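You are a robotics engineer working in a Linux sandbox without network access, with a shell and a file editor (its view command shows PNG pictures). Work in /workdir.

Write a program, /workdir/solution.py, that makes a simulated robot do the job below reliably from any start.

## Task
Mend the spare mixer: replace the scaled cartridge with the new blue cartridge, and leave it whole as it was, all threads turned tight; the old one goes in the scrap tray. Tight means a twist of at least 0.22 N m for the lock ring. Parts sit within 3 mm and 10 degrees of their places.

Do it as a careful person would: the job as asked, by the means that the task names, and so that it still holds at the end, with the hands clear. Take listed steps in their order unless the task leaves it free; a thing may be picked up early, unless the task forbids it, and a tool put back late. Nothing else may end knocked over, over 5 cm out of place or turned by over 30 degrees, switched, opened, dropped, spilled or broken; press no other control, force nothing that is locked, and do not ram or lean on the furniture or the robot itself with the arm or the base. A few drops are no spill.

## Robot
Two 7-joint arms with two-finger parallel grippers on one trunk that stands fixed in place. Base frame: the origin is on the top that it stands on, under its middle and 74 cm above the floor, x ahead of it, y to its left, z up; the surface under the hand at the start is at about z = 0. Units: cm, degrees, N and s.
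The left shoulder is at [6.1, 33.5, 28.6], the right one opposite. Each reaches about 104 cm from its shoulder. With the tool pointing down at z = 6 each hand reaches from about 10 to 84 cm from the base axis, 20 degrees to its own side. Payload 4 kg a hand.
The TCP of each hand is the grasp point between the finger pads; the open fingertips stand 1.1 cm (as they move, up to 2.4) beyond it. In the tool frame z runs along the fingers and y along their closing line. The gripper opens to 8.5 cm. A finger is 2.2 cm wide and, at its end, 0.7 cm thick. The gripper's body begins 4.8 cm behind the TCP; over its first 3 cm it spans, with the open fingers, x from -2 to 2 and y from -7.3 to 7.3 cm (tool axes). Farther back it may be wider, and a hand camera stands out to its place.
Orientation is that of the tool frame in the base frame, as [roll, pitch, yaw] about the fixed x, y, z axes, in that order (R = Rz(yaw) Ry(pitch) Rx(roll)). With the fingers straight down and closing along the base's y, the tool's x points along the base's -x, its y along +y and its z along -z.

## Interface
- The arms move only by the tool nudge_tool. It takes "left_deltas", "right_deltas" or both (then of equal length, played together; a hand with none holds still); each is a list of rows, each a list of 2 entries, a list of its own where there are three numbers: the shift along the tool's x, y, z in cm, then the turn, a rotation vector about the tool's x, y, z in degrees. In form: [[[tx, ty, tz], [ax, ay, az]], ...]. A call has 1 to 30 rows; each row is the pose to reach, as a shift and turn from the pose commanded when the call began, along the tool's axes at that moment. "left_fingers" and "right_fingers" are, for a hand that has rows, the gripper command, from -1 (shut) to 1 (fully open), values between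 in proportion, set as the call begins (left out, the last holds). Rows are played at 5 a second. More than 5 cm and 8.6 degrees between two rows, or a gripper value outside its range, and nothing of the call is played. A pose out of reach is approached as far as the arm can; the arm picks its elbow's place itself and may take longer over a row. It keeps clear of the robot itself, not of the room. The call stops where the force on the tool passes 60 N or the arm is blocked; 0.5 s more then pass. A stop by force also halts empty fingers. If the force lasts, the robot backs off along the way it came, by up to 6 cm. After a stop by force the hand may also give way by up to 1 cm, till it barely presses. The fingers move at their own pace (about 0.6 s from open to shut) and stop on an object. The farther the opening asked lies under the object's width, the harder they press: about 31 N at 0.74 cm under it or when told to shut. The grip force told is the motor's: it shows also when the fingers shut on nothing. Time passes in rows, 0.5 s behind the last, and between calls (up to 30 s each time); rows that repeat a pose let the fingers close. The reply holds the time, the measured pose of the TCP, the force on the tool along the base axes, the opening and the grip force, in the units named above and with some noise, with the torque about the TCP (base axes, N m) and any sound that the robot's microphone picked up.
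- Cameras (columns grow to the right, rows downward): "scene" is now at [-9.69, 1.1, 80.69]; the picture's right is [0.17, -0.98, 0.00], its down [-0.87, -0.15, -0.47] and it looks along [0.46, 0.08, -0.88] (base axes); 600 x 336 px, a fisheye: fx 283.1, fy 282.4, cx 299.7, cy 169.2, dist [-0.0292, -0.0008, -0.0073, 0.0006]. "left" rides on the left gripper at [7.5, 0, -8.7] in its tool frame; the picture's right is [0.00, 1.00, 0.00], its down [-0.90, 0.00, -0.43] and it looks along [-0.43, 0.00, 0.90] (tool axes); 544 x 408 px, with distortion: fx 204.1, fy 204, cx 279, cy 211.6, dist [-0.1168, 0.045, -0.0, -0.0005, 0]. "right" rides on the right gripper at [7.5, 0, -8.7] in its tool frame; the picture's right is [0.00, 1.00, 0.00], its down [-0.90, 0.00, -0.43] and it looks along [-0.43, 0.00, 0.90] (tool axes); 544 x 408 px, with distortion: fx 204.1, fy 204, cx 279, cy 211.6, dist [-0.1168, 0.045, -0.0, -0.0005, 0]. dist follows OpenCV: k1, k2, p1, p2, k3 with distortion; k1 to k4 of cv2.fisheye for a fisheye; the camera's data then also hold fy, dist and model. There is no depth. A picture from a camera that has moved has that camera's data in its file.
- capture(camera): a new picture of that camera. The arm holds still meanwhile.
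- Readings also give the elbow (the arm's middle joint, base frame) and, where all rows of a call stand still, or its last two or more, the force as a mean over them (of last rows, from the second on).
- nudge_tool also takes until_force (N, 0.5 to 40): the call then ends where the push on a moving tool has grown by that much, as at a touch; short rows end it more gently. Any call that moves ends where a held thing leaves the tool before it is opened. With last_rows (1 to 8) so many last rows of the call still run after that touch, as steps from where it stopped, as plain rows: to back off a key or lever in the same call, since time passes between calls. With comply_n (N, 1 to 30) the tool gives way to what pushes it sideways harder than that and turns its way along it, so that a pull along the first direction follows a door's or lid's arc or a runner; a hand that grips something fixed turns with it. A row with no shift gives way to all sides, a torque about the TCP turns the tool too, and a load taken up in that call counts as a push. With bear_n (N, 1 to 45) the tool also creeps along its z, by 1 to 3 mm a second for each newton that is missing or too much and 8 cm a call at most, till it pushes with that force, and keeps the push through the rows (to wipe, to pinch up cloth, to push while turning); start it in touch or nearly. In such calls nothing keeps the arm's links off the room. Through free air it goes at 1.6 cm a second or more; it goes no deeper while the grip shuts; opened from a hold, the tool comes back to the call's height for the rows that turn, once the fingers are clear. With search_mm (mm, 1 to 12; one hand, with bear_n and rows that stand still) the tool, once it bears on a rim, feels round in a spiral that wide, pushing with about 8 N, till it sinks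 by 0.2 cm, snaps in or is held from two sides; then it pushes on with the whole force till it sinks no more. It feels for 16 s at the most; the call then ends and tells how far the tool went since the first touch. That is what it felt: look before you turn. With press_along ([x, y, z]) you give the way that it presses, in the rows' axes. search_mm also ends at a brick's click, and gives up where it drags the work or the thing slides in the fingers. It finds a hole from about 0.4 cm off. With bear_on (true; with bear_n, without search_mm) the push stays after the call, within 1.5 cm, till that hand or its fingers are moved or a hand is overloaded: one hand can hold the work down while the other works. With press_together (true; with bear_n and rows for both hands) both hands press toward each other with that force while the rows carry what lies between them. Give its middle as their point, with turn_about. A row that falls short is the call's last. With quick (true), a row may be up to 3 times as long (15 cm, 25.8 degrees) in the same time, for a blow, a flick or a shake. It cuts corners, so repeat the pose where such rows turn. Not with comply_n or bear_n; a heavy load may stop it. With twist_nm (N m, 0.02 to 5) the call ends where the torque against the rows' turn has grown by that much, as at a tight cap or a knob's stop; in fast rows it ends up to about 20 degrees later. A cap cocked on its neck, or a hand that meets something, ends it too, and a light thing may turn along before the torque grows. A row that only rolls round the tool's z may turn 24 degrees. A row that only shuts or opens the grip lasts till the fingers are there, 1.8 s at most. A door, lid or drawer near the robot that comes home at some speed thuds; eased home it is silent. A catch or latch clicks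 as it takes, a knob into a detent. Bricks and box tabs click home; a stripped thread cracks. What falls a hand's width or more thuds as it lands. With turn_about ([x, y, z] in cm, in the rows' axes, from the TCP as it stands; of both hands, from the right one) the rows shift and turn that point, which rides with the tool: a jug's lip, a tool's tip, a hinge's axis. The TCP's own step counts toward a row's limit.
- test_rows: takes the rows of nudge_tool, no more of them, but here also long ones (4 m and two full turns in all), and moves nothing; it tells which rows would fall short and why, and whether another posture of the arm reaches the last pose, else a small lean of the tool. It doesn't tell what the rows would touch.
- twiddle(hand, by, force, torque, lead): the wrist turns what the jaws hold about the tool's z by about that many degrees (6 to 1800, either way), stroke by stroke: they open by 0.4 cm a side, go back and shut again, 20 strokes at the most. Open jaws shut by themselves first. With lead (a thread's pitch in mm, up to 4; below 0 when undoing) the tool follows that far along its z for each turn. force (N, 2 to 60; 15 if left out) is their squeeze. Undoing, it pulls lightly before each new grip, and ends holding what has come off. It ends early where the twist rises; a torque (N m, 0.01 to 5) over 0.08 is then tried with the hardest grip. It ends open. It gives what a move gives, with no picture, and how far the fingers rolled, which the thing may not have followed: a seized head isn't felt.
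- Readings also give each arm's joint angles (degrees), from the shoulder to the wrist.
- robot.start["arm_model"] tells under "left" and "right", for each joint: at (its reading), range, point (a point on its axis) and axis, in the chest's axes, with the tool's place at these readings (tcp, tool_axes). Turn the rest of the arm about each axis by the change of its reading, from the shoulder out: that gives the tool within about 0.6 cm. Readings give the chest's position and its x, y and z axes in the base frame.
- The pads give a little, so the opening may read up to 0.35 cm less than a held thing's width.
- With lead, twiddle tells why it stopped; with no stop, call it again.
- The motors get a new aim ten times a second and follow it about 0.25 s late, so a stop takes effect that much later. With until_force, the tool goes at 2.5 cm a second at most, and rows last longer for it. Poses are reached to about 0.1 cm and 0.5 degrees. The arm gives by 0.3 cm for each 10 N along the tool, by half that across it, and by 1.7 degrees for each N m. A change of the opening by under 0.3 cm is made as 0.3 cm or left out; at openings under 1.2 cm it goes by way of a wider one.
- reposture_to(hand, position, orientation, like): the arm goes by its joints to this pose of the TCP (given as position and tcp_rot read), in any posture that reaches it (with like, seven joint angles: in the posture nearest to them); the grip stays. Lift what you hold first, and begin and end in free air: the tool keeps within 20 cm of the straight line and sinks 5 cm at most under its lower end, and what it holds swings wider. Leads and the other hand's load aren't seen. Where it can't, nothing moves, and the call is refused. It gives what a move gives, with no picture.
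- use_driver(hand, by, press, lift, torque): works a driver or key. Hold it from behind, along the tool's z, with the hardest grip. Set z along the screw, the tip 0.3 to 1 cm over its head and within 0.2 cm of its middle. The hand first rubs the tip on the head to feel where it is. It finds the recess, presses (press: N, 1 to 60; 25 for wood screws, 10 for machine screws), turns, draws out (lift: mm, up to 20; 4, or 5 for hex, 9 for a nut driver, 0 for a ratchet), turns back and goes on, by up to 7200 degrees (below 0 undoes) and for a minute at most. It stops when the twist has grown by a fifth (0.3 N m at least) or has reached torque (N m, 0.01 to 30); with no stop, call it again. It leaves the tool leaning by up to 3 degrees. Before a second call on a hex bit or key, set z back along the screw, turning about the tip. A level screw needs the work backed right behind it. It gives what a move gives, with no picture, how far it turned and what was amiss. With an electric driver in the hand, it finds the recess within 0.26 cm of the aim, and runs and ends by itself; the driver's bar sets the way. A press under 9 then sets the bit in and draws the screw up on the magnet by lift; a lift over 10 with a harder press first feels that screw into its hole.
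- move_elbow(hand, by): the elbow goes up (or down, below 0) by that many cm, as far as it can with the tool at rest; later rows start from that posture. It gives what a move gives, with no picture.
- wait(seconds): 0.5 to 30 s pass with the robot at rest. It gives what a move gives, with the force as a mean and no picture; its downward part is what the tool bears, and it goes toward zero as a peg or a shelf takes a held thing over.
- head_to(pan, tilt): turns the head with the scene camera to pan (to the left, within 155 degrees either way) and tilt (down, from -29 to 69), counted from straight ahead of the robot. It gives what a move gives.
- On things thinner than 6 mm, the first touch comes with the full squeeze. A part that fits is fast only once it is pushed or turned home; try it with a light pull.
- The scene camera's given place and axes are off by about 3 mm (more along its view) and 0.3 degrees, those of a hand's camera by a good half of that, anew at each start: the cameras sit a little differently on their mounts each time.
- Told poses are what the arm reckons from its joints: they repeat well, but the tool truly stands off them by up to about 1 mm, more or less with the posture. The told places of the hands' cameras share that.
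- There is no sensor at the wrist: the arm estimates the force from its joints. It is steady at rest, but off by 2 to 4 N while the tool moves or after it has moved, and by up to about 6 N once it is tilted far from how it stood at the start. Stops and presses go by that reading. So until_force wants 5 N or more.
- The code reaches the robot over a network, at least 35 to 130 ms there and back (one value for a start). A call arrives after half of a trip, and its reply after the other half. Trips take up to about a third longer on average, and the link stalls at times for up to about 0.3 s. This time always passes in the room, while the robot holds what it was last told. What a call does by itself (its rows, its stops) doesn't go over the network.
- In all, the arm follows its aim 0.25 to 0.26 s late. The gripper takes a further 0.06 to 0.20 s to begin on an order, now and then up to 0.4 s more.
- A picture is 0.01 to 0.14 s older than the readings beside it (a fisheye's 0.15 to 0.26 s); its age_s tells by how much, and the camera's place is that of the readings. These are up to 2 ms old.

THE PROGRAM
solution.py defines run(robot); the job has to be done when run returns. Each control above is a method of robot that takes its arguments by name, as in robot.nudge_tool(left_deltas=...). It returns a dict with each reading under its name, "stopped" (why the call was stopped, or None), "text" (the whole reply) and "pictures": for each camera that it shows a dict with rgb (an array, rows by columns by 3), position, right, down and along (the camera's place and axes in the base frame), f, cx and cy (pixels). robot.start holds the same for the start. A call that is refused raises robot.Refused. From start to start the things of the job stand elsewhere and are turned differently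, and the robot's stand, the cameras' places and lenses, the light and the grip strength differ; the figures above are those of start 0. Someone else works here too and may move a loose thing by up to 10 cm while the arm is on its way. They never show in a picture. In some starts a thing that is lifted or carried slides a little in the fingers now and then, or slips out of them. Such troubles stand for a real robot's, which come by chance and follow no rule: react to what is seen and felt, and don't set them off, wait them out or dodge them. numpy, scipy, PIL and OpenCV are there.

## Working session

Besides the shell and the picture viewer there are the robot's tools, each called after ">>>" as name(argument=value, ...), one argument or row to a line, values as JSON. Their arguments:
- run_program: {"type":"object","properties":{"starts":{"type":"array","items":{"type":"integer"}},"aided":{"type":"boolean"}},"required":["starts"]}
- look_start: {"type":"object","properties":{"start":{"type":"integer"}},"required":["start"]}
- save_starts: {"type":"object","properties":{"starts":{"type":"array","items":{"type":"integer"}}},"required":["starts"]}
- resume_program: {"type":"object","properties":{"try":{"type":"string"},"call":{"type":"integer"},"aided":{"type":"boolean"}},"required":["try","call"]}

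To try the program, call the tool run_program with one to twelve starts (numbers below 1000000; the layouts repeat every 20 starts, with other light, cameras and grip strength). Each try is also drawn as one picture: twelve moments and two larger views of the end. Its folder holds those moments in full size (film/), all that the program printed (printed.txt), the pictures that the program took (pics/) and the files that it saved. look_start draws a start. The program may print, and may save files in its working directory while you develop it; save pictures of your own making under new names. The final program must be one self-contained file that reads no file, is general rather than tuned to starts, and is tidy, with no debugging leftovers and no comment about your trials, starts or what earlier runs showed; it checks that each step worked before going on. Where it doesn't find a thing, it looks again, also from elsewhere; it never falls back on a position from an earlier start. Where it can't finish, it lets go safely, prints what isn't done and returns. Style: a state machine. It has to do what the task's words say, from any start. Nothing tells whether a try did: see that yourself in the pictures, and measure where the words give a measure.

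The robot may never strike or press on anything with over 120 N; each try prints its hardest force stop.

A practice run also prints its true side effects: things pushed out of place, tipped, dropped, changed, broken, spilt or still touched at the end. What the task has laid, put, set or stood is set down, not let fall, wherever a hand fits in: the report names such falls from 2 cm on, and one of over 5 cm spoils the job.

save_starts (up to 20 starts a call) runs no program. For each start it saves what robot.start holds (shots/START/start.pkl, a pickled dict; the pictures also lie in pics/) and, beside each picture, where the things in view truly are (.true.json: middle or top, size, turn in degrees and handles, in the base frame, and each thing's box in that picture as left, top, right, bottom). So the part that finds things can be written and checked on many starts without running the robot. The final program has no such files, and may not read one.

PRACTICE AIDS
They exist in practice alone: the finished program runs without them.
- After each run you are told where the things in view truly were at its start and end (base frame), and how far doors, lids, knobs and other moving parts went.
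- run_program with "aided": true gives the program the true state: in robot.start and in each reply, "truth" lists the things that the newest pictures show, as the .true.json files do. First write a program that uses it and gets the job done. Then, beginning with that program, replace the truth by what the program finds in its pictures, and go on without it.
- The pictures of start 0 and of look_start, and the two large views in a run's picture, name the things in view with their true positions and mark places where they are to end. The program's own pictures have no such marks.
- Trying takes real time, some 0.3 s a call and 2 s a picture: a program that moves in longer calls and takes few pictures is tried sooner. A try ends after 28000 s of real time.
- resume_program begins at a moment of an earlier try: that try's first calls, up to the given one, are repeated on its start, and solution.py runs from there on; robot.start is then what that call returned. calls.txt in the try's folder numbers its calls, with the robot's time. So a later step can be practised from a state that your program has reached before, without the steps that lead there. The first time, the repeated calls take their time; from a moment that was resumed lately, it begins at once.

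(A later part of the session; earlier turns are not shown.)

```bash
cd /workdir; wc -l dev/sol.py; cat dev/sol.py | sed -n 1,420p
```

```text
1571 dev/sol.py
"""Swap the cartridge of a single-lever mixer.

The left arm does the work, guided by the camera on its hand. After every step it
looks down into the mixer, and the part that it sees on top decides the next state.

Lengths are in cm and angles in degrees. A pose is [x, y, z, yaw, tilt, roll]: a frame
with z up, rolled about x, tilted about y and then turned about the vertical. A part's
frame sits at the foot of its axis, with x along the spout once it is home. The hand's
frame sits at the TCP, with z up the wrist and the camera on the side of -x.
"""
import re
from collections import Counter
from contextlib import suppress
from dataclasses import dataclass
from itertools import chain, islice, product
from typing import Callable

import cv2
import numpy as np
from scipy.ndimage import gaussian_filter1d
from scipy.spatial.distance import cdist
from scipy.spatial.transform import Rotation

X, Y, Z, YAW, TILT = range(5)


class Trouble(Exception):
    """A step did not work."""


# ---------------------------------------------------------------- geometry

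def make_pose(xy=(0, 0), z=0.0, yaw=0.0, tilt=0.0, roll=0.0):
    return np.array([xy[X], xy[Y], z, yaw, tilt, roll], float)


def raised(pose, by):
    return pose + make_pose(z=by)


def at_height(pose, z):
    return raised(pose, z - pose[Z])


def backed(pose, by):
    """The pose moved along its own z."""
    return np.r_[place(pose, (0, 0, by)), pose[3:]]


def shifted(pose, ahead, left):
    """The pose moved on its level, ahead along its yaw and to the left of that."""
    return np.r_[place(make_pose(pose, *pose[2:4]), (ahead, left, 0)), pose[3:]]


def frame(pose):
    return Rotation.from_euler("ZYX", pose[3:], degrees=True).as_matrix()


def angles_of(axes):
    yaw, tilt, roll = Rotation.from_matrix(axes).as_euler("ZYX", degrees=True)
    return wrap(yaw, YAW_LOW), tilt, roll


def place(pose, points):
    return np.asarray(points, float) @ frame(pose).T + pose[:3]


def wrap(angle, low=-180):
    return (angle - low) % 360 + low


def bearing(vector):
    return np.degrees(np.arctan2(vector[Y], vector[X]))


def apart(a, b):
    return np.hypot(a[X] - b[X], a[Y] - b[Y])


@dataclass
class Box:
    """An upright prism on a rectangle with rounded corners. Its pose lies in its top."""
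    pose: np.ndarray
    half: tuple = (0.0, 0.0)
    rounding: float = 0.0
    depth: float = 50.0

    def outside(self, points):
        """How far points lie outside it, seen from above; below zero within."""
        local = (np.asarray(points)[..., :2] - self.pose[:2]) @ frame(self.pose)[:2, :2]
        over = np.abs(local) - self.half
        within = np.minimum(over.max(-1), 0)
        return np.linalg.norm(np.maximum(over, 0), axis=-1) + within - self.rounding

    def corners(self, margin=0.0):
        top = arc(self.rounding + margin + 1e-3, 0, count=16)[:, :3]
        top += np.sign(top) * [*self.half, 0]
        return place(self.pose, np.vstack([top, top - [0, 0, self.depth]]))


# An edge is a row of points with their tangents, run with the inside on its left.

def arc(radius, z, start=0, end=360, count=48):
    turn = np.radians(start + (end - start) * (np.arange(count) + 0.5) / count)
    cos, sin = np.cos(turn), np.sin(turn)
    return np.c_[radius * cos, radius * sin, 0 * turn + z, -sin, cos, 0 * turn]


def line(start, end, count):
    way = np.subtract(end, start)
    points = start + (np.arange(count)[:, None] + 0.5) / count * way
    return np.c_[points, np.tile(way / np.linalg.norm(way), (count, 1))]


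def square(half, z):
    side = line((half, -0.7 * half, z), (half, 0.7 * half, z), 6).reshape(-1, 3)
    turns = [make_pose(yaw=yaw) for yaw in (0, 90, 180, 270)]
    return np.vstack([place(turn, side).reshape(-1, 6) for turn in turns])


# An outline is a row of short strokes as (one end, other end, normal, least, most).
# A stroke shows while the line of sight's share along its normal lies between the last two.

def strokes(points, normals, least, most=2.0):
    count = len(points) - 1
    return np.c_[points[:-1], points[1:], np.broadcast_to(normals, (count, 3)),
                 np.tile((least, most), (count, 1))]


def ridge(start, end, normal, least=-0.5, most=2.0):
    count = int(np.linalg.norm(np.subtract(end, start)) / 0.7) + 2
    return strokes(np.linspace(start, end, count), normal / np.linalg.norm(normal), least, most)


def rim(radius, z, rise, least=-0.5, count=20):
    """A round edge whose normals rise by this angle."""
    points = arc(radius, z, -180 / count, 360 + 180 / count, count + 1)[:, :3]
    normals = arc(np.cos(np.radians(rise)), np.sin(np.radians(rise)), count=count)[:, :3]
    return strokes(points, normals, least)


def flank(low, high):
    """A cone's side between two circles, each as (radius, z). It shows where sight grazes it."""
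    normal = high[1] - low[1], low[0] - high[0]
    ends = zip(*(arc(*circle, count=24)[:, :3] for circle in (low, high, normal)))
    return np.vstack([ridge(*end, -0.11, 0.11) for end in ends])


# ---------------------------------------------------------------- colours

LIGHT, WARMTH, GREEN = range(3)
WEIGHTS = np.float32([1.0, 3.5, 6.0])       # what a step in each of them counts for


def is_chrome(colour):
    return (np.abs(colour[..., WARMTH]) < 0.06) & (np.abs(colour[..., GREEN]) < 0.02)


def is_brass(colour):
    return (colour[..., WARMTH] > 0.2) & (colour[..., GREEN] > 0.035)


def is_blue(colour):
    return colour[..., WARMTH] < -0.1


def is_red(colour):
    return colour[..., GREEN] < -0.08


def is_wood(colour):
    return colour[..., WARMTH] > 0.13


def is_scale(colour):
    return (np.abs(colour[..., WARMTH] - 0.11) < 0.055) & (colour[..., GREEN] > 0.002)


def white_balance(rgb):
    """Gains that turn the room's prevailing grey into a neutral mid grey."""
    pixels = cv2.blur(rgb.astype(np.float32), (5, 5))[::3, ::3].reshape(-1, 3)
    pixels = pixels[(pixels.min(1) > 35) & (pixels.max(1) < 245)]
    tint = np.log(pixels / pixels[:, 1:2])
    warmth = tint[:, 0] - tint[:, 2]
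    grey = warmth < np.percentile(warmth, 60)
    for _ in range(3):
        grey = np.abs(tint - np.median(tint[grey], 0)).max(1) < 0.08
    return 120 / np.median(pixels[grey], 0)


# How the colour changes across an edge, going outward.
ANY = (0, 0, 0)
WARMER = (0, 1, 0)
LIGHTER = (1, 0, 0)
OFF_CHROME = (-0.4, 0.9, 0)
OFF_BRASS = (0, -0.5, -0.8)
ONTO_BRASS = (0, 0.5, 0.8)


# ---------------------------------------------------------------- the things

@dataclass(frozen=True, eq=False)
class Part:
    name: str
    colour: Callable
    contrast: float         # how strong its edges are in a picture
    area: float             # seen from above
    shape: tuple            # cylinders as (x, bottom, top, radius)
    edges: tuple            # what shows from above when it stands loose
    outline: np.ndarray     # what shows of it from any side
    rests: tuple            # the tilts and rolls in which it may lie after a fall
    pinches: tuple          # where it can be taken then, as (point, closing lines, width)
    width: float            # where it is gripped
    grip: float             # the TCP's height over its foot
    seat: float             # its foot's height when it is home
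    entry: float            # how far above the seat it first meets the mixer
    caught: float           # up to this far above the seat it cannot fall off
    probe: tuple            # opening, and the TCP's height with the fingertips on it at home
    grip_turns: tuple = ()  # the hand's yaw against its own; any, if it is round
    snaps: bool = False     # whether it clicks home
    steady: float = 30.0    # let go at up to this lean, it settles upright

    @property
    def skin(self):
        return self.outline[::2, :3]

    @property
    def middle(self):
        return (self.skin.max(0) + self.skin.min(0)) / 2


ACROSS = arc(1, 0, -7.5, 172.5, 12)[:, :3]
ALONG = np.array([(0, 0, 1.0)])
ANY_TILT = ((0, 0), (35, 0), (90, 0), (145, 0), (180, 0))
CARTRIDGE = dict(
    area=9.6, shape=((0, 0, 3.6, 1.9), (0, 3.6, 4.9, 1.25), (0, 4.9, 6.8, 0.65)),
    edges=((arc(1.71, 3.6, -160, 160, 60), WARMER), (square(0.46, 6.8), ANY)),
    outline=np.vstack([rim(1.75, 0, -45), flank((1.75, 0), (1.75, 3.6)), rim(1.75, 3.6, 45),
                       flank((1.25, 3.7), (1.25, 4.9)), rim(1.25, 4.9, 45, -0.3),
                       flank((0.53, 5.0), (0.53, 6.8)), rim(0.55, 6.8, 45, -0.3, count=8)]),
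    rests=((0, 0), (55, 0), (90, 0), (135, 0)),
    pinches=(((0, 0, 2.2), ACROSS, 3.5), ((0, 0, 3.4), ALONG, 6.8), ((0, 0, 4.9), ACROSS, 2.5)),
    width=0.9, grip=7.4, seat=11.75, entry=3.5, caught=2.0, probe=(0.0, 20.9),
    grip_turns=(0, 90, 180, 270))
OLD = Part("scaled cartridge", is_scale, contrast=0.08, **CARTRIDGE)
BLUE = Part("blue cartridge", is_blue, contrast=0.11, **CARTRIDGE)
RING = Part(
    "lock ring", is_brass, contrast=0.16, area=18.0, shape=((0, 0, 1.7, 2.45),),
    edges=((arc(2.32, 1.7), (0, -0.3, -0.95)), (arc(1.3, 1.7), (0.7, 0, 0.7))),
    outline=np.vstack([rim(2.15, 0, -90, 0.1), rim(2.38, 0, -45), flank((2.4, 0), (2.4, 1.7)),
                       rim(2.35, 1.7, 45), rim(1.3, 1.7, 90, 0.1), rim(1.3, 1.5, -110, 0.6)]),
    rests=ANY_TILT, pinches=(((0, 0, 0.85), ACROSS, 4.87),),
    width=4.87, grip=2.25, seat=14.1, entry=3.2, caught=2.2, probe=(3.2, 18.1))
DOME = Part(
    "dome cover", is_chrome, contrast=0.16, area=23.0, shape=((0, 0, 2.9, 2.75),),
    edges=((arc(2.6, 2.0), WARMER), (arc(1.28, 2.9), LIGHTER)),
    outline=np.vstack([rim(2.55, 0, -90, 0.1), rim(2.72, 0, -45, 0.0), rim(2.62, 1.9, 75, 0.5),
                       flank((2.45, 2.3), (1.9, 2.8)), rim(1.3, 2.9, 90, 0.1),
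                       rim(1.28, 2.85, 90, 0.1), rim(1.28, 2.8, -105, 0.75)]),
    rests=ANY_TILT, pinches=(((0, 0, 1.1), ACROSS, 5.5),),
    width=5.5, grip=2.5, seat=13.85, entry=2.4, caught=1.35, probe=(3.0, 19.05), snaps=True)
HANDLE = Part(
    "handle", is_chrome, contrast=0.14, area=19.0,
    shape=((0, 0, 2.5, 1.7), (2.5, 1.0, 2.3, 1.0), (4.2, 1.4, 2.5, 1.0),
           (5.9, 1.7, 2.7, 1.0), (7.6, 2.0, 2.9, 1.0)),
    edges=((arc(1.7, 1.85, 35, 325, 40), ANY),
           (np.vstack([line((2.2, -0.76, 1.9), (8.2, -0.76, 2.85), 16),
                       line((8.2, 0.76, 2.85), (2.2, 0.76, 1.9), 16)]), WARMER),
           (line((8.35, -0.5, 2.9), (8.35, 0.5, 2.9), 8), WARMER)),
    outline=np.vstack([
        rim(0.55, 0, -90, 0.3, count=8), rim(1.7, 0, -45), flank((1.7, 0), (1.7, 1.85)),
        rim(1.68, 1.9, 30), flank((1.6, 2.0), (0.7, 2.45)),
        *(ridge((2.0, 0.75 * y, 1.57 + 0.3 * z), (8.4, 0.75 * y, 2.6 + 0.3 * z), (0, y, z))
          for y in (-1, 1) for z in (-1, 1)),
        *(ridge((8.4, -0.75, 2.6 + 0.3 * z), (8.4, 0.75, 2.6 + 0.3 * z), (1, 0, z))
          for z in (-1, 1))]),
    rests=((0, 0), (19, 0), (4, 180), (7, 90), (7, -90)),
    pinches=(((0, 0, 1.1), ACROSS[4:9], 3.4), ((3.6, 0, 1.83), ACROSS[6:7], 1.5),
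             ((3.6, 0, 1.83), np.array([(-0.16, 0, 0.99)]), 0.6)),
    width=3.4, grip=2.6, seat=17.05, entry=1.6, caught=1.0, probe=(0.0, 21.63),
    grip_turns=(0, 180), snaps=True, steady=56.0)
STACK = (None, BLUE, RING, DOME, HANDLE)


def level_of(part):
    return STACK.index(BLUE if part is OLD else part)


# The mixer's top from above, and the parts that may then be uppermost.
MIXER_TOPS = (
    (((arc(2.75, 15.95, 25, 335, 60), OFF_CHROME),), (HANDLE,)),
    (((arc(2.75, 15.95, 25, 335, 60), OFF_CHROME), (arc(1.33, 16.7), LIGHTER)), (DOME,)),
    (((arc(2.35, 15.8), OFF_BRASS), (arc(1.32, 15.8), ONTO_BRASS)), (RING,)),
    (((arc(2.25, 15.2), OFF_BRASS), (arc(1.77, 15.2), ONTO_BRASS)), (OLD, BLUE, None)))
BOARD_TOP, BLOCK_TOP, NECK_TOP = 1.0, 5.0, 15.2
TRAY_FLOOR, TRAY_RIM = 1.4, 3.5
PITCH, THREAD_TURN = 0.15, 1080
TIGHT = 0.35            # N m, with a margin over what is asked

TRUNK = Box(make_pose(z=13), rounding=5.0, depth=13)
TOO_NEAR = Box(make_pose((6.1, 33.5)), rounding=27.0)   # round the shoulder the arm is cramped
FLIP = np.diag([-1.0, 1.0, -1.0])       # from the hand's frame to the tool's
CAMERA = np.array([-7.5, 0.0, 8.7])
PADS = 1.4              # a part is pinched this far beyond the TCP
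TIPS = 2.3              # and the shut fingers end this far beyond it
FAINT, CLEAR = 0.04, 0.11       # how clearly a fallen part shows: at the least, and for certain
FINGER_ROW = 235        # below this row of its pictures the hand sees itself
YAW_LOW = -45           # the wrist's whole turn begins here
MID_YAW = 120           # and has about its middle here
WRIST_PLAY = 160        # over the mixer it turns this far to either side of that
STROKE = (15, 255)      # the wrist's yaws between which the ring is turned
PROBES = ((0, 0), (-0.17, 0), (0.17, 0), (0, 0.17), (0, -0.17), (-0.34, 0), (0.34, 0))
PASSING_HEIGHT = 26.0   # here the empty fingers pass over the mixer
SAFE_HEIGHT = 31.0      # here the fingers pass over everything on the bench
CEILING = 34.0          # up to here the wrist passes under the shelf


# ---------------------------------------------------------------- seeing

@dataclass
class Blob:
    area: float
    middle: np.ndarray
    core: np.ndarray        # the middle of the largest circle within it
    girth: float            # that circle's radius
    box: Box                # the smallest rectangle round it, x along its length


def closed(mask, size):
    return cv2.morphologyEx(np.uint8(mask), cv2.MORPH_CLOSE, np.ones((size, size), np.uint8)) > 0


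class View:
    """A picture, held as light, warmth and green, with its camera's geometry."""

    def __init__(self, picture, gain, shift=0.0):
        red, green, blue = cv2.split(picture["rgb"].astype(np.float32) * np.float32(gain))
        total = red + green + blue + 20
        self.colour = cv2.merge([np.log(total / 380), (red - blue) / total,
                                 (green - (red + blue) / 2) / total])
        self.smooth = cv2.GaussianBlur(self.colour, (0, 0), 1.0)
        u, _, vt = np.linalg.svd([picture["right"], picture["down"], picture["along"]])
        self.axes = u @ vt
        self.position = np.add(picture["position"], shift)
        self.focal = np.array([picture["f"], picture.get("fy", picture["f"])])
        self.centre = np.array([picture["cx"], picture["cy"]])
        self.dist = picture["dist"]
        self.fisheye = "fish" in picture["model"]

    def project(self, points):
        local = (points - self.position) @ self.axes.T
        xy = local[..., :2] / np.maximum(local[..., 2:], 1e-3)
        r2, k = (xy ** 2).sum(-1, keepdims=True), self.dist
        if self.fisheye:
            r = np.sqrt(r2) + 1e-9
            t = np.arctan(r)
            xy = xy * t / r * np.polyval([k[3], k[2], k[1], k[0], 1], t * t)
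        else:
            x, y = xy[..., :1], xy[..., 1:]
            skew = [2 * k[2] * x * y + k[3] * (r2 + 2 * x * x),
                    2 * k[3] * x * y + k[2] * (r2 + 2 * y * y)]
            xy = xy * np.polyval([k[4], k[1], k[0], 1], r2) + np.concatenate(skew, -1)
        return xy * self.focal + self.centre

    def read(self, pixels, image=None):
        grid = pixels.astype(np.float32).reshape(len(pixels), -1, 2)
        values = cv2.remap(self.colour if image is None else image, grid, None, cv2.INTER_LINEAR)
        return values.reshape(pixels.shape[:-1] + (-1,))

    def colour_at(self, points):
        return self.read(self.project(points))

    def covered(self, boxes, margin=0.0):
        """The pixels that these boxes cover."""
        mask = np.zeros(self.colour.shape[:2], np.uint8)
        for box in boxes:
            pixels = self.project(box.corners(margin)).clip(-1e4, 1e4).astype(np.int32)
            cv2.fillConvexPoly(mask, cv2.convexHull(pixels), 1)
        return mask > 0

    def levels(self):
        return np.uint8(np.clip(self.smooth * WEIGHTS * 50 + 128, 0, 255))

    def sharp(self, least=12):
        """The pixels on and between sharp edges."""
        steps = cv2.morphologyEx(self.levels(), cv2.MORPH_GRADIENT, np.ones((5, 5), np.uint8))
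        return closed(steps.max(2) > least, 11)

    def stands_out(self):
        """The pixels of small, sharply drawn things."""
        levels = self.levels()
        return self.sharp() & (cv2.absdiff(levels, cv2.medianBlur(levels, 51)).max(2) > 8)

    def edge_maps(self, hidden, contrast):
        """How clearly edges run in each of eight headings, from a loose to a strict match."""
        down, right = np.gradient(cv2.GaussianBlur(self.colour, (0, 0), 0.8) * WEIGHTS, axis=(0, 1))
        slopes = np.array([np.linalg.norm(down * np.cos(heading) - right * np.sin(heading), axis=2)
                           for heading in np.arange(8, dtype=np.float32) * np.pi / 8])
        top = slopes.max(0) + 1e-6
        known = ~self.covered(hidden, 0.2)
        known[FINGER_ROW:] = known[0] = known[:, 0] = known[:, -1] = False
        edges = np.tanh(top / contrast) * (slopes / top) ** 6 * known
        maps = []
        for reach in (3, 2, 1):
            disc = cv2.getStructuringElement(cv2.MORPH_ELLIPSE, (2 * reach + 1,) * 2)
            near = [cv2.GaussianBlur(cv2.dilate(edge, disc), (0, 0), 0.5 + 0.6 * reach)
                    for edge in edges]
            maps.append((np.array(near) - 0.45) * known)
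        return maps

    def blobs(self, mask, z, bridge=0.3, step=0.1, reach=42):
        """The patches of a mask, laid on the level z, the largest first."""
        mask = mask.astype(np.float32)
        if not self.fisheye:
            mask[FINGER_ROW:] = 0
        sighted = self.position + self.axes[2] * (z - self.position[Z]) / self.axes[2, Z]
        origin = sighted[:2] - reach
        ticks = np.arange(0, 2 * reach, step)
        xs, ys = np.meshgrid(ticks + origin[X], ticks + origin[Y])
        pixels = self.project(np.dstack([xs, ys, 0 * xs + z]))
```

```bash
cd /workdir; sed -n 420,860p dev/sol.py
```

```text
        pixels = self.project(np.dstack([xs, ys, 0 * xs + z]))
        plan = np.uint8(self.read(pixels, mask)[..., 0] > 0.5)
        for operation, size in ((cv2.MORPH_OPEN, 0.3), (cv2.MORPH_CLOSE, bridge)):
            plan = cv2.morphologyEx(plan, operation, np.ones((int(size / step) | 1,) * 2, np.uint8))
        found = []
        for contour in cv2.findContours(plan, cv2.RETR_EXTERNAL, cv2.CHAIN_APPROX_SIMPLE)[0]:
            if cv2.contourArea(contour) * step ** 2 < 2:
                continue
            filled = cv2.drawContours(np.zeros_like(plan), [contour], 0, 1, -1)
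            depth = cv2.distanceTransform(filled, cv2.DIST_L2, 5)
            middle, core = (np.argwhere(patch).mean(0)[::-1] * step + origin
                            for patch in (filled, depth > 0.95 * depth.max()))
            centre, size, yaw = cv2.minAreaRect(contour)
            pose = make_pose(np.multiply(centre, step) + origin, z, yaw + 90 * (size[1] > size[0]))
            box = Box(pose, (max(size) * step / 2, min(size) * step / 2))
            found.append(Blob(filled.sum() * step ** 2, middle, core, depth.max() * step, box))
        return sorted(found, key=lambda blob: -blob.area)

    def edge_strength(self, pixels, along, sense, offsets):
        """How clearly an edge of the given sense shows at each offset across each point."""
        across = along @ [[0, 1], [-1, 0]]
        grid = (pixels[:, None, None] + offsets[:, None, None] * across[:, None, None]
                + np.array([[-1], [0], [1]]) * along[:, None, None])
        step = offsets[1] - offsets[0]
        slope = gaussian_filter1d(self.read(grid).mean(2), 0.7 / step, axis=1, order=1)
        slope *= WEIGHTS / step
        return np.where(sense.any(1)[:, None], np.maximum((slope * sense[:, None]).sum(2), 0),
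                        np.linalg.norm(slope, axis=2))

    def fit(self, edges, pose, reach=0.8, turn=0):
        """Shift and turn a model onto the picture. Gives its pose and the share that shows."""
        model = np.vstack([points for points, _ in edges])
        member = np.repeat(np.eye(len(edges)), [len(points) for points, _ in edges], axis=0)
        sense = member @ [change for _, change in edges]
        free = [X, Y, YAW] if turn else [X, Y]
        each, step = np.arange(len(model)), 0.25
        pose, swell = np.array(pose, float), np.zeros(len(edges))

        def measure(moves):
            pixels = self.project(place(pose, model[:, :3]))
            along = self.project(place(pose, model[:, :3] + 0.01 * model[:, 3:])) - pixels
            along /= np.linalg.norm(along, axis=1, keepdims=True)
            nudged = [self.project(place(pose + 0.01 * unit, model[:, :3]))
                      for unit in np.eye(6)[:4]]
            rates = ((np.array(nudged) - pixels) * (along @ [[0, 1], [-1, 0]])).sum(2).T / 0.01
            span = int((np.abs(moves @ rates.T).max() + 5) / step)
            offsets = np.arange(-span, span + 1) * step
            return rates, offsets, self.edge_strength(pixels, along, sense, offsets)

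        shifts, turns = np.arange(-reach, reach + 0.01, 0.06), np.arange(-turn, turn + 1)
        moves = np.stack(np.meshgrid(shifts, shifts, 0, turns), -1).reshape(-1, 4)
        rates, offsets, strength = measure(moves)
        index = np.rint((moves @ rates.T - offsets[0]) / step).astype(int)
        pose[:4] += moves[np.tanh(strength / 0.15)[each, index].mean(1).argmax()]

        for _ in range(3):
            rates, offsets, strength = measure(np.zeros(4))
            inner = strength[:, 1:-1]
            peaks = inner * (inner >= strength[:, :-2]) * (inner > strength[:, 2:])
            near = np.exp(-0.5 * ((offsets[1:-1] - (member @ swell)[:, None]) / 1.2) ** 2)
            best = (peaks * near).argmax(1) + 1
            before, top, after = (strength[each, best + k] for k in (-1, 0, 1))
            bend = np.minimum(before - 2 * top + after, -1e-6)
            seen = offsets[best] + step / 2 * (before - after) / bend
            trust = np.tanh(top / 0.12) ** 2 * (np.abs(seen) < 3)
            system = np.c_[rates[:, free], member]
            damping = np.diag([0.01] * len(free) + [1.5] * len(edges))
            answer = np.r_[np.zeros(len(free)), swell]
            for _ in range(6):
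                weighted = system.T * trust / (1 + ((seen - system @ answer) / 0.5) ** 2) ** 2
                answer = np.linalg.solve(weighted @ system + damping, weighted @ seen)
            pose[free] += answer[:len(free)]
            swell = answer[len(free):]
        good = (top > 0.06) & (np.abs(seen - system @ answer) < 0.6) & (np.abs(seen) < 2)
        return pose, np.mean(good @ member / member.sum(0))


def find_board(view):
    for blob in view.blobs(is_wood(view.smooth), BOARD_TOP, bridge=2.0, step=0.25, reach=60):
        if 26 < blob.box.half[0] < 30.5 and 12 < blob.box.half[1] < 15.5:
            blob.box.pose[YAW] = blob.box.pose[YAW] % 180
            return blob.box
    return None


def find_tray(view):
    for blob in view.blobs(is_red(view.smooth), TRAY_RIM - 0.5, bridge=1.0):
        if 4.5 < blob.box.half[0] < 7 and 3.5 < blob.box.half[1] < 6:
            return Box(at_height(blob.box.pose, TRAY_RIM), (5.5, 4.5), depth=TRAY_RIM - BOARD_TOP)
    return None


def find_surroundings(view, board):
    """Boxes round what lies off the board: past its ends, the wall, and the leaning leaflet."""
    def box(origin, ahead, left, half, top):
        return Box(at_height(shifted(origin, ahead, left), top), half, depth=top)

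    length, width = board.half
    corner = shifted(board.pose, length, -width - 2)
    beyond = view.covered([box(board.pose, 0, -width - 13, (45, 10), BOARD_TOP)])
    for blob in view.blobs(view.sharp(8) & beyond, 0, bridge=3.0, step=0.2)[:1]:
        blob.box.pose[YAW] %= 180
        if blob.box.half[0] > 8 and abs(blob.box.pose[YAW] - board.pose[YAW]) < 15:
            corner = shifted(blob.box.pose, *np.add(blob.box.half, (0.5, 1.0)))
    return [*(box(board.pose, end * (length + 30), 0, (15, 45), 14) for end in (-1, 1)),
            box(board.pose, 0, -width - 34, (60, 10), 30),
            *(box(corner, -40, -8.5 - top / 2, (40, 10), top) for top in range(3, 28, 3))]


def find_mixer(view, board):
    """The mixer's rough pose: a metal disc with the spout for a tail."""
    metal = is_chrome(view.smooth) | is_brass(view.smooth)
    inland = Box(board.pose, np.subtract(board.half, 1.0), depth=0)
    for blob in view.blobs(metal & view.covered([inland]), NECK_TOP):
        if 2.0 < blob.girth < 3.8 and blob.box.half[0] > 6:
            return make_pose(blob.core, yaw=bearing(blob.middle - blob.core))
    return None


def uppermost(view, mixer):
    """Tell the part on top of the mixer by the colours round its axis."""
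    def zone(z, inner, outer):
        rings = [arc(radius, z)[:, :3] for radius in np.linspace(inner, outer, 4)]
        return np.median(view.colour_at(place(mixer, np.vstack(rings))), 0)

    collar, body, neck = zone(16.5, 0.8, 1.1), zone(15.5, 1.45, 1.65), zone(15.5, 1.92, 2.15)
    if neck[WARMTH] < 0.15:
        return HANDLE if is_chrome(collar) else DOME
    if is_brass(body):
        return RING
    if is_blue(collar):
        return BLUE
    return OLD if collar[LIGHT] - neck[LIGHT] > -0.35 else None


def read_mixer(view, guess, least):
    """The mixer's pose and its uppermost part, from a picture taken straight above it."""
    fits = [(*view.fit(edges, guess), parts) for edges, parts in MIXER_TOPS]
    for pose, quality, parts in sorted(fits, key=lambda fitted: -fitted[1]):
        part = uppermost(view, pose)
        if quality > least and part in parts:
            along, across = np.meshgrid(np.linspace(4, 11, 30), np.linspace(-1.8, 1.8, 61))
            strip = np.dstack([along, across, 0 * along + 13])
            for _ in range(5):
                warmth = view.colour_at(place(pose, strip))[..., WARMTH]
                spout = np.clip((0.09 - warmth) / 0.04, 0, 1)
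                pose[YAW] += bearing([(spout * along).sum(), (spout * across).sum()])
            if 0.3 < spout.mean() < 0.8:
                return pose, part
    return None


def key_yaw(view, pose):
    """The yaw of a standing blue cartridge, whose key points away from the spout."""
    level = make_pose(pose, pose[Z])
    rims = [arc(radius, 3.6, count=360)[:, :3] for radius in (1.86, 1.93, 2.0)]
    warmth = view.colour_at(place(level, rims))[..., WARMTH]
    blueness = np.clip(-warmth / 0.15, 0, 1).mean(0)
    return gaussian_filter1d(blueness, 5, mode="wrap").argmax() + 0.5 - 180


def handle_rest(view, guess):
    """The handle stands level, or has sunk onto its lever, which then looks shorter."""
    def sharpness(pose):
        along, across = np.meshgrid(np.arange(8.0, 8.75, 0.08), (-0.3, -0.1, 0.1, 0.3))
        end = view.colour_at(place(pose, np.dstack([along, across, 0 * along + 2.9]))).mean(0)
        return np.linalg.norm((end[3:] - end[:-3]) * [0.5, 3.5, 0], axis=1).max()

    level = view.fit(HANDLE.edges[:2], make_pose(guess, *guess[2:4]), reach=1.2, turn=8)[0]
    sunk = shifted(level, -0.55, 0) + make_pose(z=0.58, tilt=19)
    return max(level, sunk, key=sharpness)


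def read_part(view, part, guess):
    """A standing part's pose and how well it fits, from a picture taken straight above it."""
    if part is BLUE:
        guess = view.fit(part.edges[:1], guess)[0]
        guess[YAW] = key_yaw(view, guess)
    elif part is HANDLE:
        guess = handle_rest(view, guess)
    turn = 8 if part.grip_turns else 0
    pose = view.fit(part.edges, guess, turn=turn)[0]
    return view.fit(part.edges[:2], pose, reach=0.3, turn=turn // 4)


def support(views, maps, outline, axes, centres):
    """How much edge the pictures show along an outline in many poses, and its length in them."""
    total, length = np.zeros((2, len(axes)))
    for view, edges in zip(views, maps):
        sight = np.einsum("mi,mij->mj", view.position - centres, axes)
        facing = sight / np.linalg.norm(sight, axis=1, keepdims=True) @ outline[:, 6:9].T
        which, stroke = np.nonzero((facing > outline[:, 9]) & (facing < outline[:, 10]))
        ends = outline[stroke, :6].reshape(-1, 2, 3) @ axes[which].transpose(0, 2, 1)
        ends = view.project(ends + centres[which, None])
        right, down = (ends[:, 1] - ends[:, 0]).T
        last_pixel = np.subtract(edges.shape[:0:-1], 1)
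        column, row = np.rint(ends.mean(1)).clip(0, last_pixel).astype(int).T
        heading = np.rint(np.arctan2(down, right) * 8 / np.pi).astype(int) % 8
        total += np.bincount(which, np.hypot(right, down) * edges[heading, row, column], len(axes))
        length += np.bincount(which, np.hypot(right, down), len(axes))
    return total, length


def read_fallen(views, part, near, hidden, ground, rise=0.0):
    """The pose of a part that may lie anyhow, and how clearly it shows, from several sides.

    Poses are scattered round each of its rests, up to `rise` above the ground,
    and the best are varied ever more finely.
    """
    random, scatter, brood, middle = np.random.default_rng(0), 1500, 50, part.middle
    outline, skin = part.outline - np.r_[middle, middle, np.zeros(5)], part.skin[::2] - middle
    loose, fair, strict = zip(*(view.edge_maps(hidden, part.contrast) for view in views))
    rounds = ((loose, 16, 0.35), (loose, 12, 0.3), (fair, 8, 0.2), (fair, 6, 0.15),
              (strict, 4, 0.12), (strict, 3, 0.08), (strict, 2, 0.06), (strict, 1, 0.04))
    found = []
    for rest in part.rests:
        angles = np.c_[random.uniform(0, 360, scatter), np.tile(rest, (scatter, 1))]
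        axes = Rotation.from_euler("ZYX", angles, degrees=True).as_matrix()
        spots = random.normal(near[:2], 1.5, (scatter, 2))
        centres = np.c_[spots, ground(spots) - (axes[:, Z] @ skin.T).min(1)]
        centres[:, Z] += np.linspace(0, rise, scatter)
        score = support(views, loose, outline, axes, centres)[0]
        for maps, keep, size in rounds:
            parents = np.repeat(np.argsort(-score)[:keep], brood)
            steps = random.normal(0, size, (len(parents), 6))
            steps[::brood] = 0
            axes = Rotation.from_rotvec(steps[:, 3:] / 3).as_matrix() @ axes[parents]
            centres = centres[parents] + steps[:, :3]
            points = skin @ axes.transpose(0, 2, 1) + centres[:, None]
            centres[:, Z] += (ground(points, inset=0.6) - points[..., Z] - 0.25).max(1).clip(0)
            score, length = support(views, maps, outline, axes, centres)
            best = score.reshape(keep, brood).argmax(1) + brood * np.arange(keep)
            axes, centres, score, length = axes[best], centres[best], score[best], length[best]
        pose = np.r_[centres[0] - axes[0] @ middle, angles_of(axes[0])]
        found.append((score[0], pose, score[0] / length[0]))
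    return max(found, key=lambda fitted: fitted[0])[1:]


# ---------------------------------------------------------------- moving

class Arm:
    """One arm, steered by poses of its hand."""

    def __init__(self, robot, side):
        self.robot, self.side, self.reply = robot, side, robot.start
        self.latched = False        # whether a part was last heard to snap on, not to pop off

    def reading(self, name):
        return self.reply[f"{self.side}_{name}"]

    @property
    def opening(self):
        return self.reading("opening")

    @property
    def tool(self):
        return Rotation.from_euler("xyz", self.reading("tcp_rot"), degrees=True).as_matrix()

    @property
    def pose(self):
        return np.r_[self.reading("position"), angles_of(self.tool @ FLIP)]

    def rows(self, poses):
        rows, last = [], np.zeros(3)
        for pose in poses:
            turn = Rotation.from_matrix(self.tool.T @ frame(pose) @ FLIP).as_rotvec(degrees=True)
            long_way = turn * (1 - 360 / max(np.linalg.norm(turn), 1e-9))
            if turn @ last < 0 and np.linalg.norm(long_way - last) < np.linalg.norm(turn - last):
                turn = long_way
            rows.append([(self.tool.T @ (pose[:3] - self.pose[:3])).tolist(), turn.tolist()])
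            last = turn
        return rows

    def way(self, goals, step, turn, pause=1):
        """The poses along straight legs to the goals, with a pause at each corner."""
        poses, here = [], self.pose
        for goal in goals:
            leg = np.abs(goal - here)
            steps = max(np.linalg.norm(leg[:3]) / step, (leg[3:] @ (1, 2, 2) + 1) / turn)
            poses += [*np.linspace(here, goal, int(steps) + 2)[1:], *[goal] * pause]
            here = goal
        return poses

    def play(self, rows, opening=None, **options):
        """Play rows. Gives why the call was stopped, if it was."""
        options[f"{self.side}_deltas"] = rows
        if opening is not None:
            options[f"{self.side}_fingers"] = float(np.clip(opening / 4.25 - 1, -1, 1))
        self.reply = self.robot.nudge_tool(**options)
        for sound in re.findall("snap|pop", str(self.reply.get("heard"))):
            self.latched = sound == "snap"
        return self.reply["stopped"]

    def follow(self, goals, step=4.0, **options):
        poses = self.way(goals, step, 8.0)
        for first in range(0, len(poses), 30):
            if self.play(self.rows(poses[first:first + 30]), **options):
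                break
        return self.reply["stopped"]

    def stay(self, rows=3, **options):
        return self.play([[[0, 0, 0], [0, 0, 0]]] * rows, **options)

    def roll(self, angle, rate, pitch=0.0, **options):
        """Turn the hand about its own axis, rising along a thread of this pitch."""
        turns = np.linspace(0, angle, int(abs(angle) / rate) + 2)[1:].tolist()
        rows = [[[0, 0, -pitch * turn / 360], [0, 0, -turn]] for turn in turns]
        return self.play(rows, **options)

    def is_cramped(self):
        """Whether the arm has twisted, or the wrist is wound the wrong way for its yaws."""
        joints = self.reading("joint angles")
        wound = joints[6] + self.pose[YAW] - MID_YAW
        return joints[1] < -15 or max(abs(joints[2]), abs(joints[4])) > 50 or abs(wound) > 150

    def raise_elbow(self):
        self.reply = self.robot.move_elbow(hand=self.side, by=40)

    def straighten(self, position):
        """Go upright to a position, with the elbow up and the twisting joints at their middle."""
        self.raise_elbow()
        self.reply = self.robot.reposture_to(
            hand=self.side, position=position.tolist(), orientation=[180, 0, MID_YAW - 180],
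            like=[40, 10, 0, 95, 0, 70, 0])

    def can_follow(self, goals):
        rows = self.rows(self.way(goals, 50.0, 60.0, pause=0))
        return "every row is in reach" in self.robot.test_rows(**{f"{self.side}_deltas": rows})


def hand_balls(opening):
    """Balls (x, y, z, radius) that fill the hand and the wrist, in the hand's frame."""
    side = opening / 2
    half = [(-0.7, side + 0.45, -1.8, 0.45), (0.7, side + 0.45, -1.8, 0.45),
            (-0.6, side + 0.55, -0.4, 0.55), (0.6, side + 0.55, -0.4, 0.55),
            (0, side + 1.1, 1.8, 1.2), (0, side + 1.2, 4.6, 1.9), (0, 4.6, 7.2, 2.1),
            (0, 1.5, 6.8, 2.2), (-6, 2.2, 12.5, 2.5)]
    middle = [(4.2, 0, 9.3, 2.0), (-8.3, 0, 9.3, 2.0), (-4.5, 0, 10, 2.0), (0, 0, 11, 4.2),
              (0, 0, 17, 4.5), (0, 0, 24, 5.0), (0, 0, 31, 6.5)]
    return np.vstack([half, np.multiply(half, [1, -1, 1, 1]), middle])


def underside(pose, balls):
    """The height of the lowest of the balls that ride on a pose."""
    return (place(pose, balls[:, :3])[:, Z] - balls[:, 3]).min()


def boxes_of(part, pose):
    """Upright boxes round a part."""
    boxes = []
    for x, bottom, top, radius in part.shape:
        foot, head = place(pose, [(x, 0, bottom), (x, 0, top)])
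        height = abs(head[Z] - foot[Z]) + 2 * radius * np.hypot(*frame(pose)[:2, Z])
        middle = make_pose((foot + head) / 2, (foot[Z] + head[Z]) / 2, bearing(head - foot))
        boxes.append(Box(raised(middle, height / 2), (apart(foot, head) / 2, 0), radius, height))
    return boxes


def clearance(poses, balls, boxes):
    """The least gap between balls that ride on these poses and the boxes; below zero within."""
    points = np.array([place(pose, balls[:, :3]) for pose in poses])
    gaps = np.array([(box.outside(points),
                      np.abs(points[..., Z] - box.pose[Z] + box.depth / 2) - box.depth / 2)
                     for box in boxes])
    within = np.minimum(gaps.max(1), 0)
    return (np.linalg.norm(np.maximum(gaps, 0), axis=1) + within - balls[:, 3]).min()


def upright_over(hand):
    return make_pose(hand, max(hand[Z], PASSING_HEIGHT), hand[YAW])


def hand_on(point, yaw, tilt, ground):
    """The hand with its pads on a point, or just so far above it that its tips clear the ground."""
    hand = backed(make_pose(point, point[Z], yaw, tilt), PADS)
    return raised(hand, max(ground - underside(hand, hand_balls(0)[:4]), 0))


class Hold:
    """How a part sits in the hand."""

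    def __init__(self, part, pose, hand, width):
        self.part, self.width = part, width
        self.axes = frame(hand).T @ frame(pose)
        self.offset = frame(hand).T @ (pose[:3] - hand[:3])
        self.balls = np.c_[part.skin @ self.axes.T + self.offset, np.zeros(len(part.skin))]

    def hand_for(self, pose):
        axes = frame(pose) @ self.axes.T
        return np.r_[pose[:3] - axes @ self.offset, angles_of(axes)]

    def settled(self, hand, level):
        """The part's pose once it is let go there and stands upright on that level."""
        return make_pose(place(hand, self.offset), level, bearing(frame(hand) @ self.axes[:, X]))

    def fits(self, opening):
        """Whether the open hand is clear of the part."""
        hand = hand_balls(opening)
        return (cdist(self.balls[:, :3], hand[:, :3]) > hand[:, 3]).all()

    def landings(self):
        """Poses of the hand over level ground to let go in, with their costs, the best first.

        The part is to settle upright, or else to lie square on its side, and hardly to fall.
        """
        upright = -np.degrees(np.arctan2(self.axes[X, Z], self.axes[Z, Z]))
        tilts = [tilt for tilt in (upright, upright - 90, upright + 90) if abs(tilt) < 80]
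        side = np.sign(self.axes[Y, Z])
        rolls = (0, 45 * side, 60 * side) if abs(self.axes[Y, Z]) > 0.6 else (0,)
        balls, choices = hand_balls(self.width + 2), []
        for tilt, roll in product((*tilts, *range(-80, 81, 10)), rolls):
            hand = make_pose(tilt=tilt, roll=roll)
            lean = np.degrees(np.arccos(np.clip((frame(hand) @ self.axes)[Z, Z], -1, 1)))
            rest = -underside(hand, self.balls)
            fall = max(-0.1 - underside(hand, balls) - rest, 0)
            middle = place(hand, self.balls[:, :3].mean(0))[Z] + rest
            lying = 3 * abs(lean - 90) + 100 * (self.part is not OLD)
            cost = lean if lean < self.part.steady else lying
            cost += 20 * fall + 4 * middle + 0.05 * abs(tilt)
            choices.append((cost, raised(hand, rest + fall)))
        return sorted(choices, key=lambda choice: choice[0])


# ---------------------------------------------------------------- the job

class Job:
    """The state machine. Each state does one step and returns the next state."""

    def __init__(self, robot):
        self.robot = robot
        self.arm = Arm(robot, "left")
        self.gain = None                # the hand camera's white balance
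        self.camera_error = np.zeros(3)
        self.board = self.tray = self.mixer = None
        self.surroundings = []
        self.top = HANDLE               # the mixer's uppermost part
        self.places = {}                # the poses of the loose parts
        self.dome_turn = 0.0            # how far the round dome was turned to be set down
        self.held = None
        self.astray = None              # a part that has slipped from the hand
        self.rebuilding = False
```

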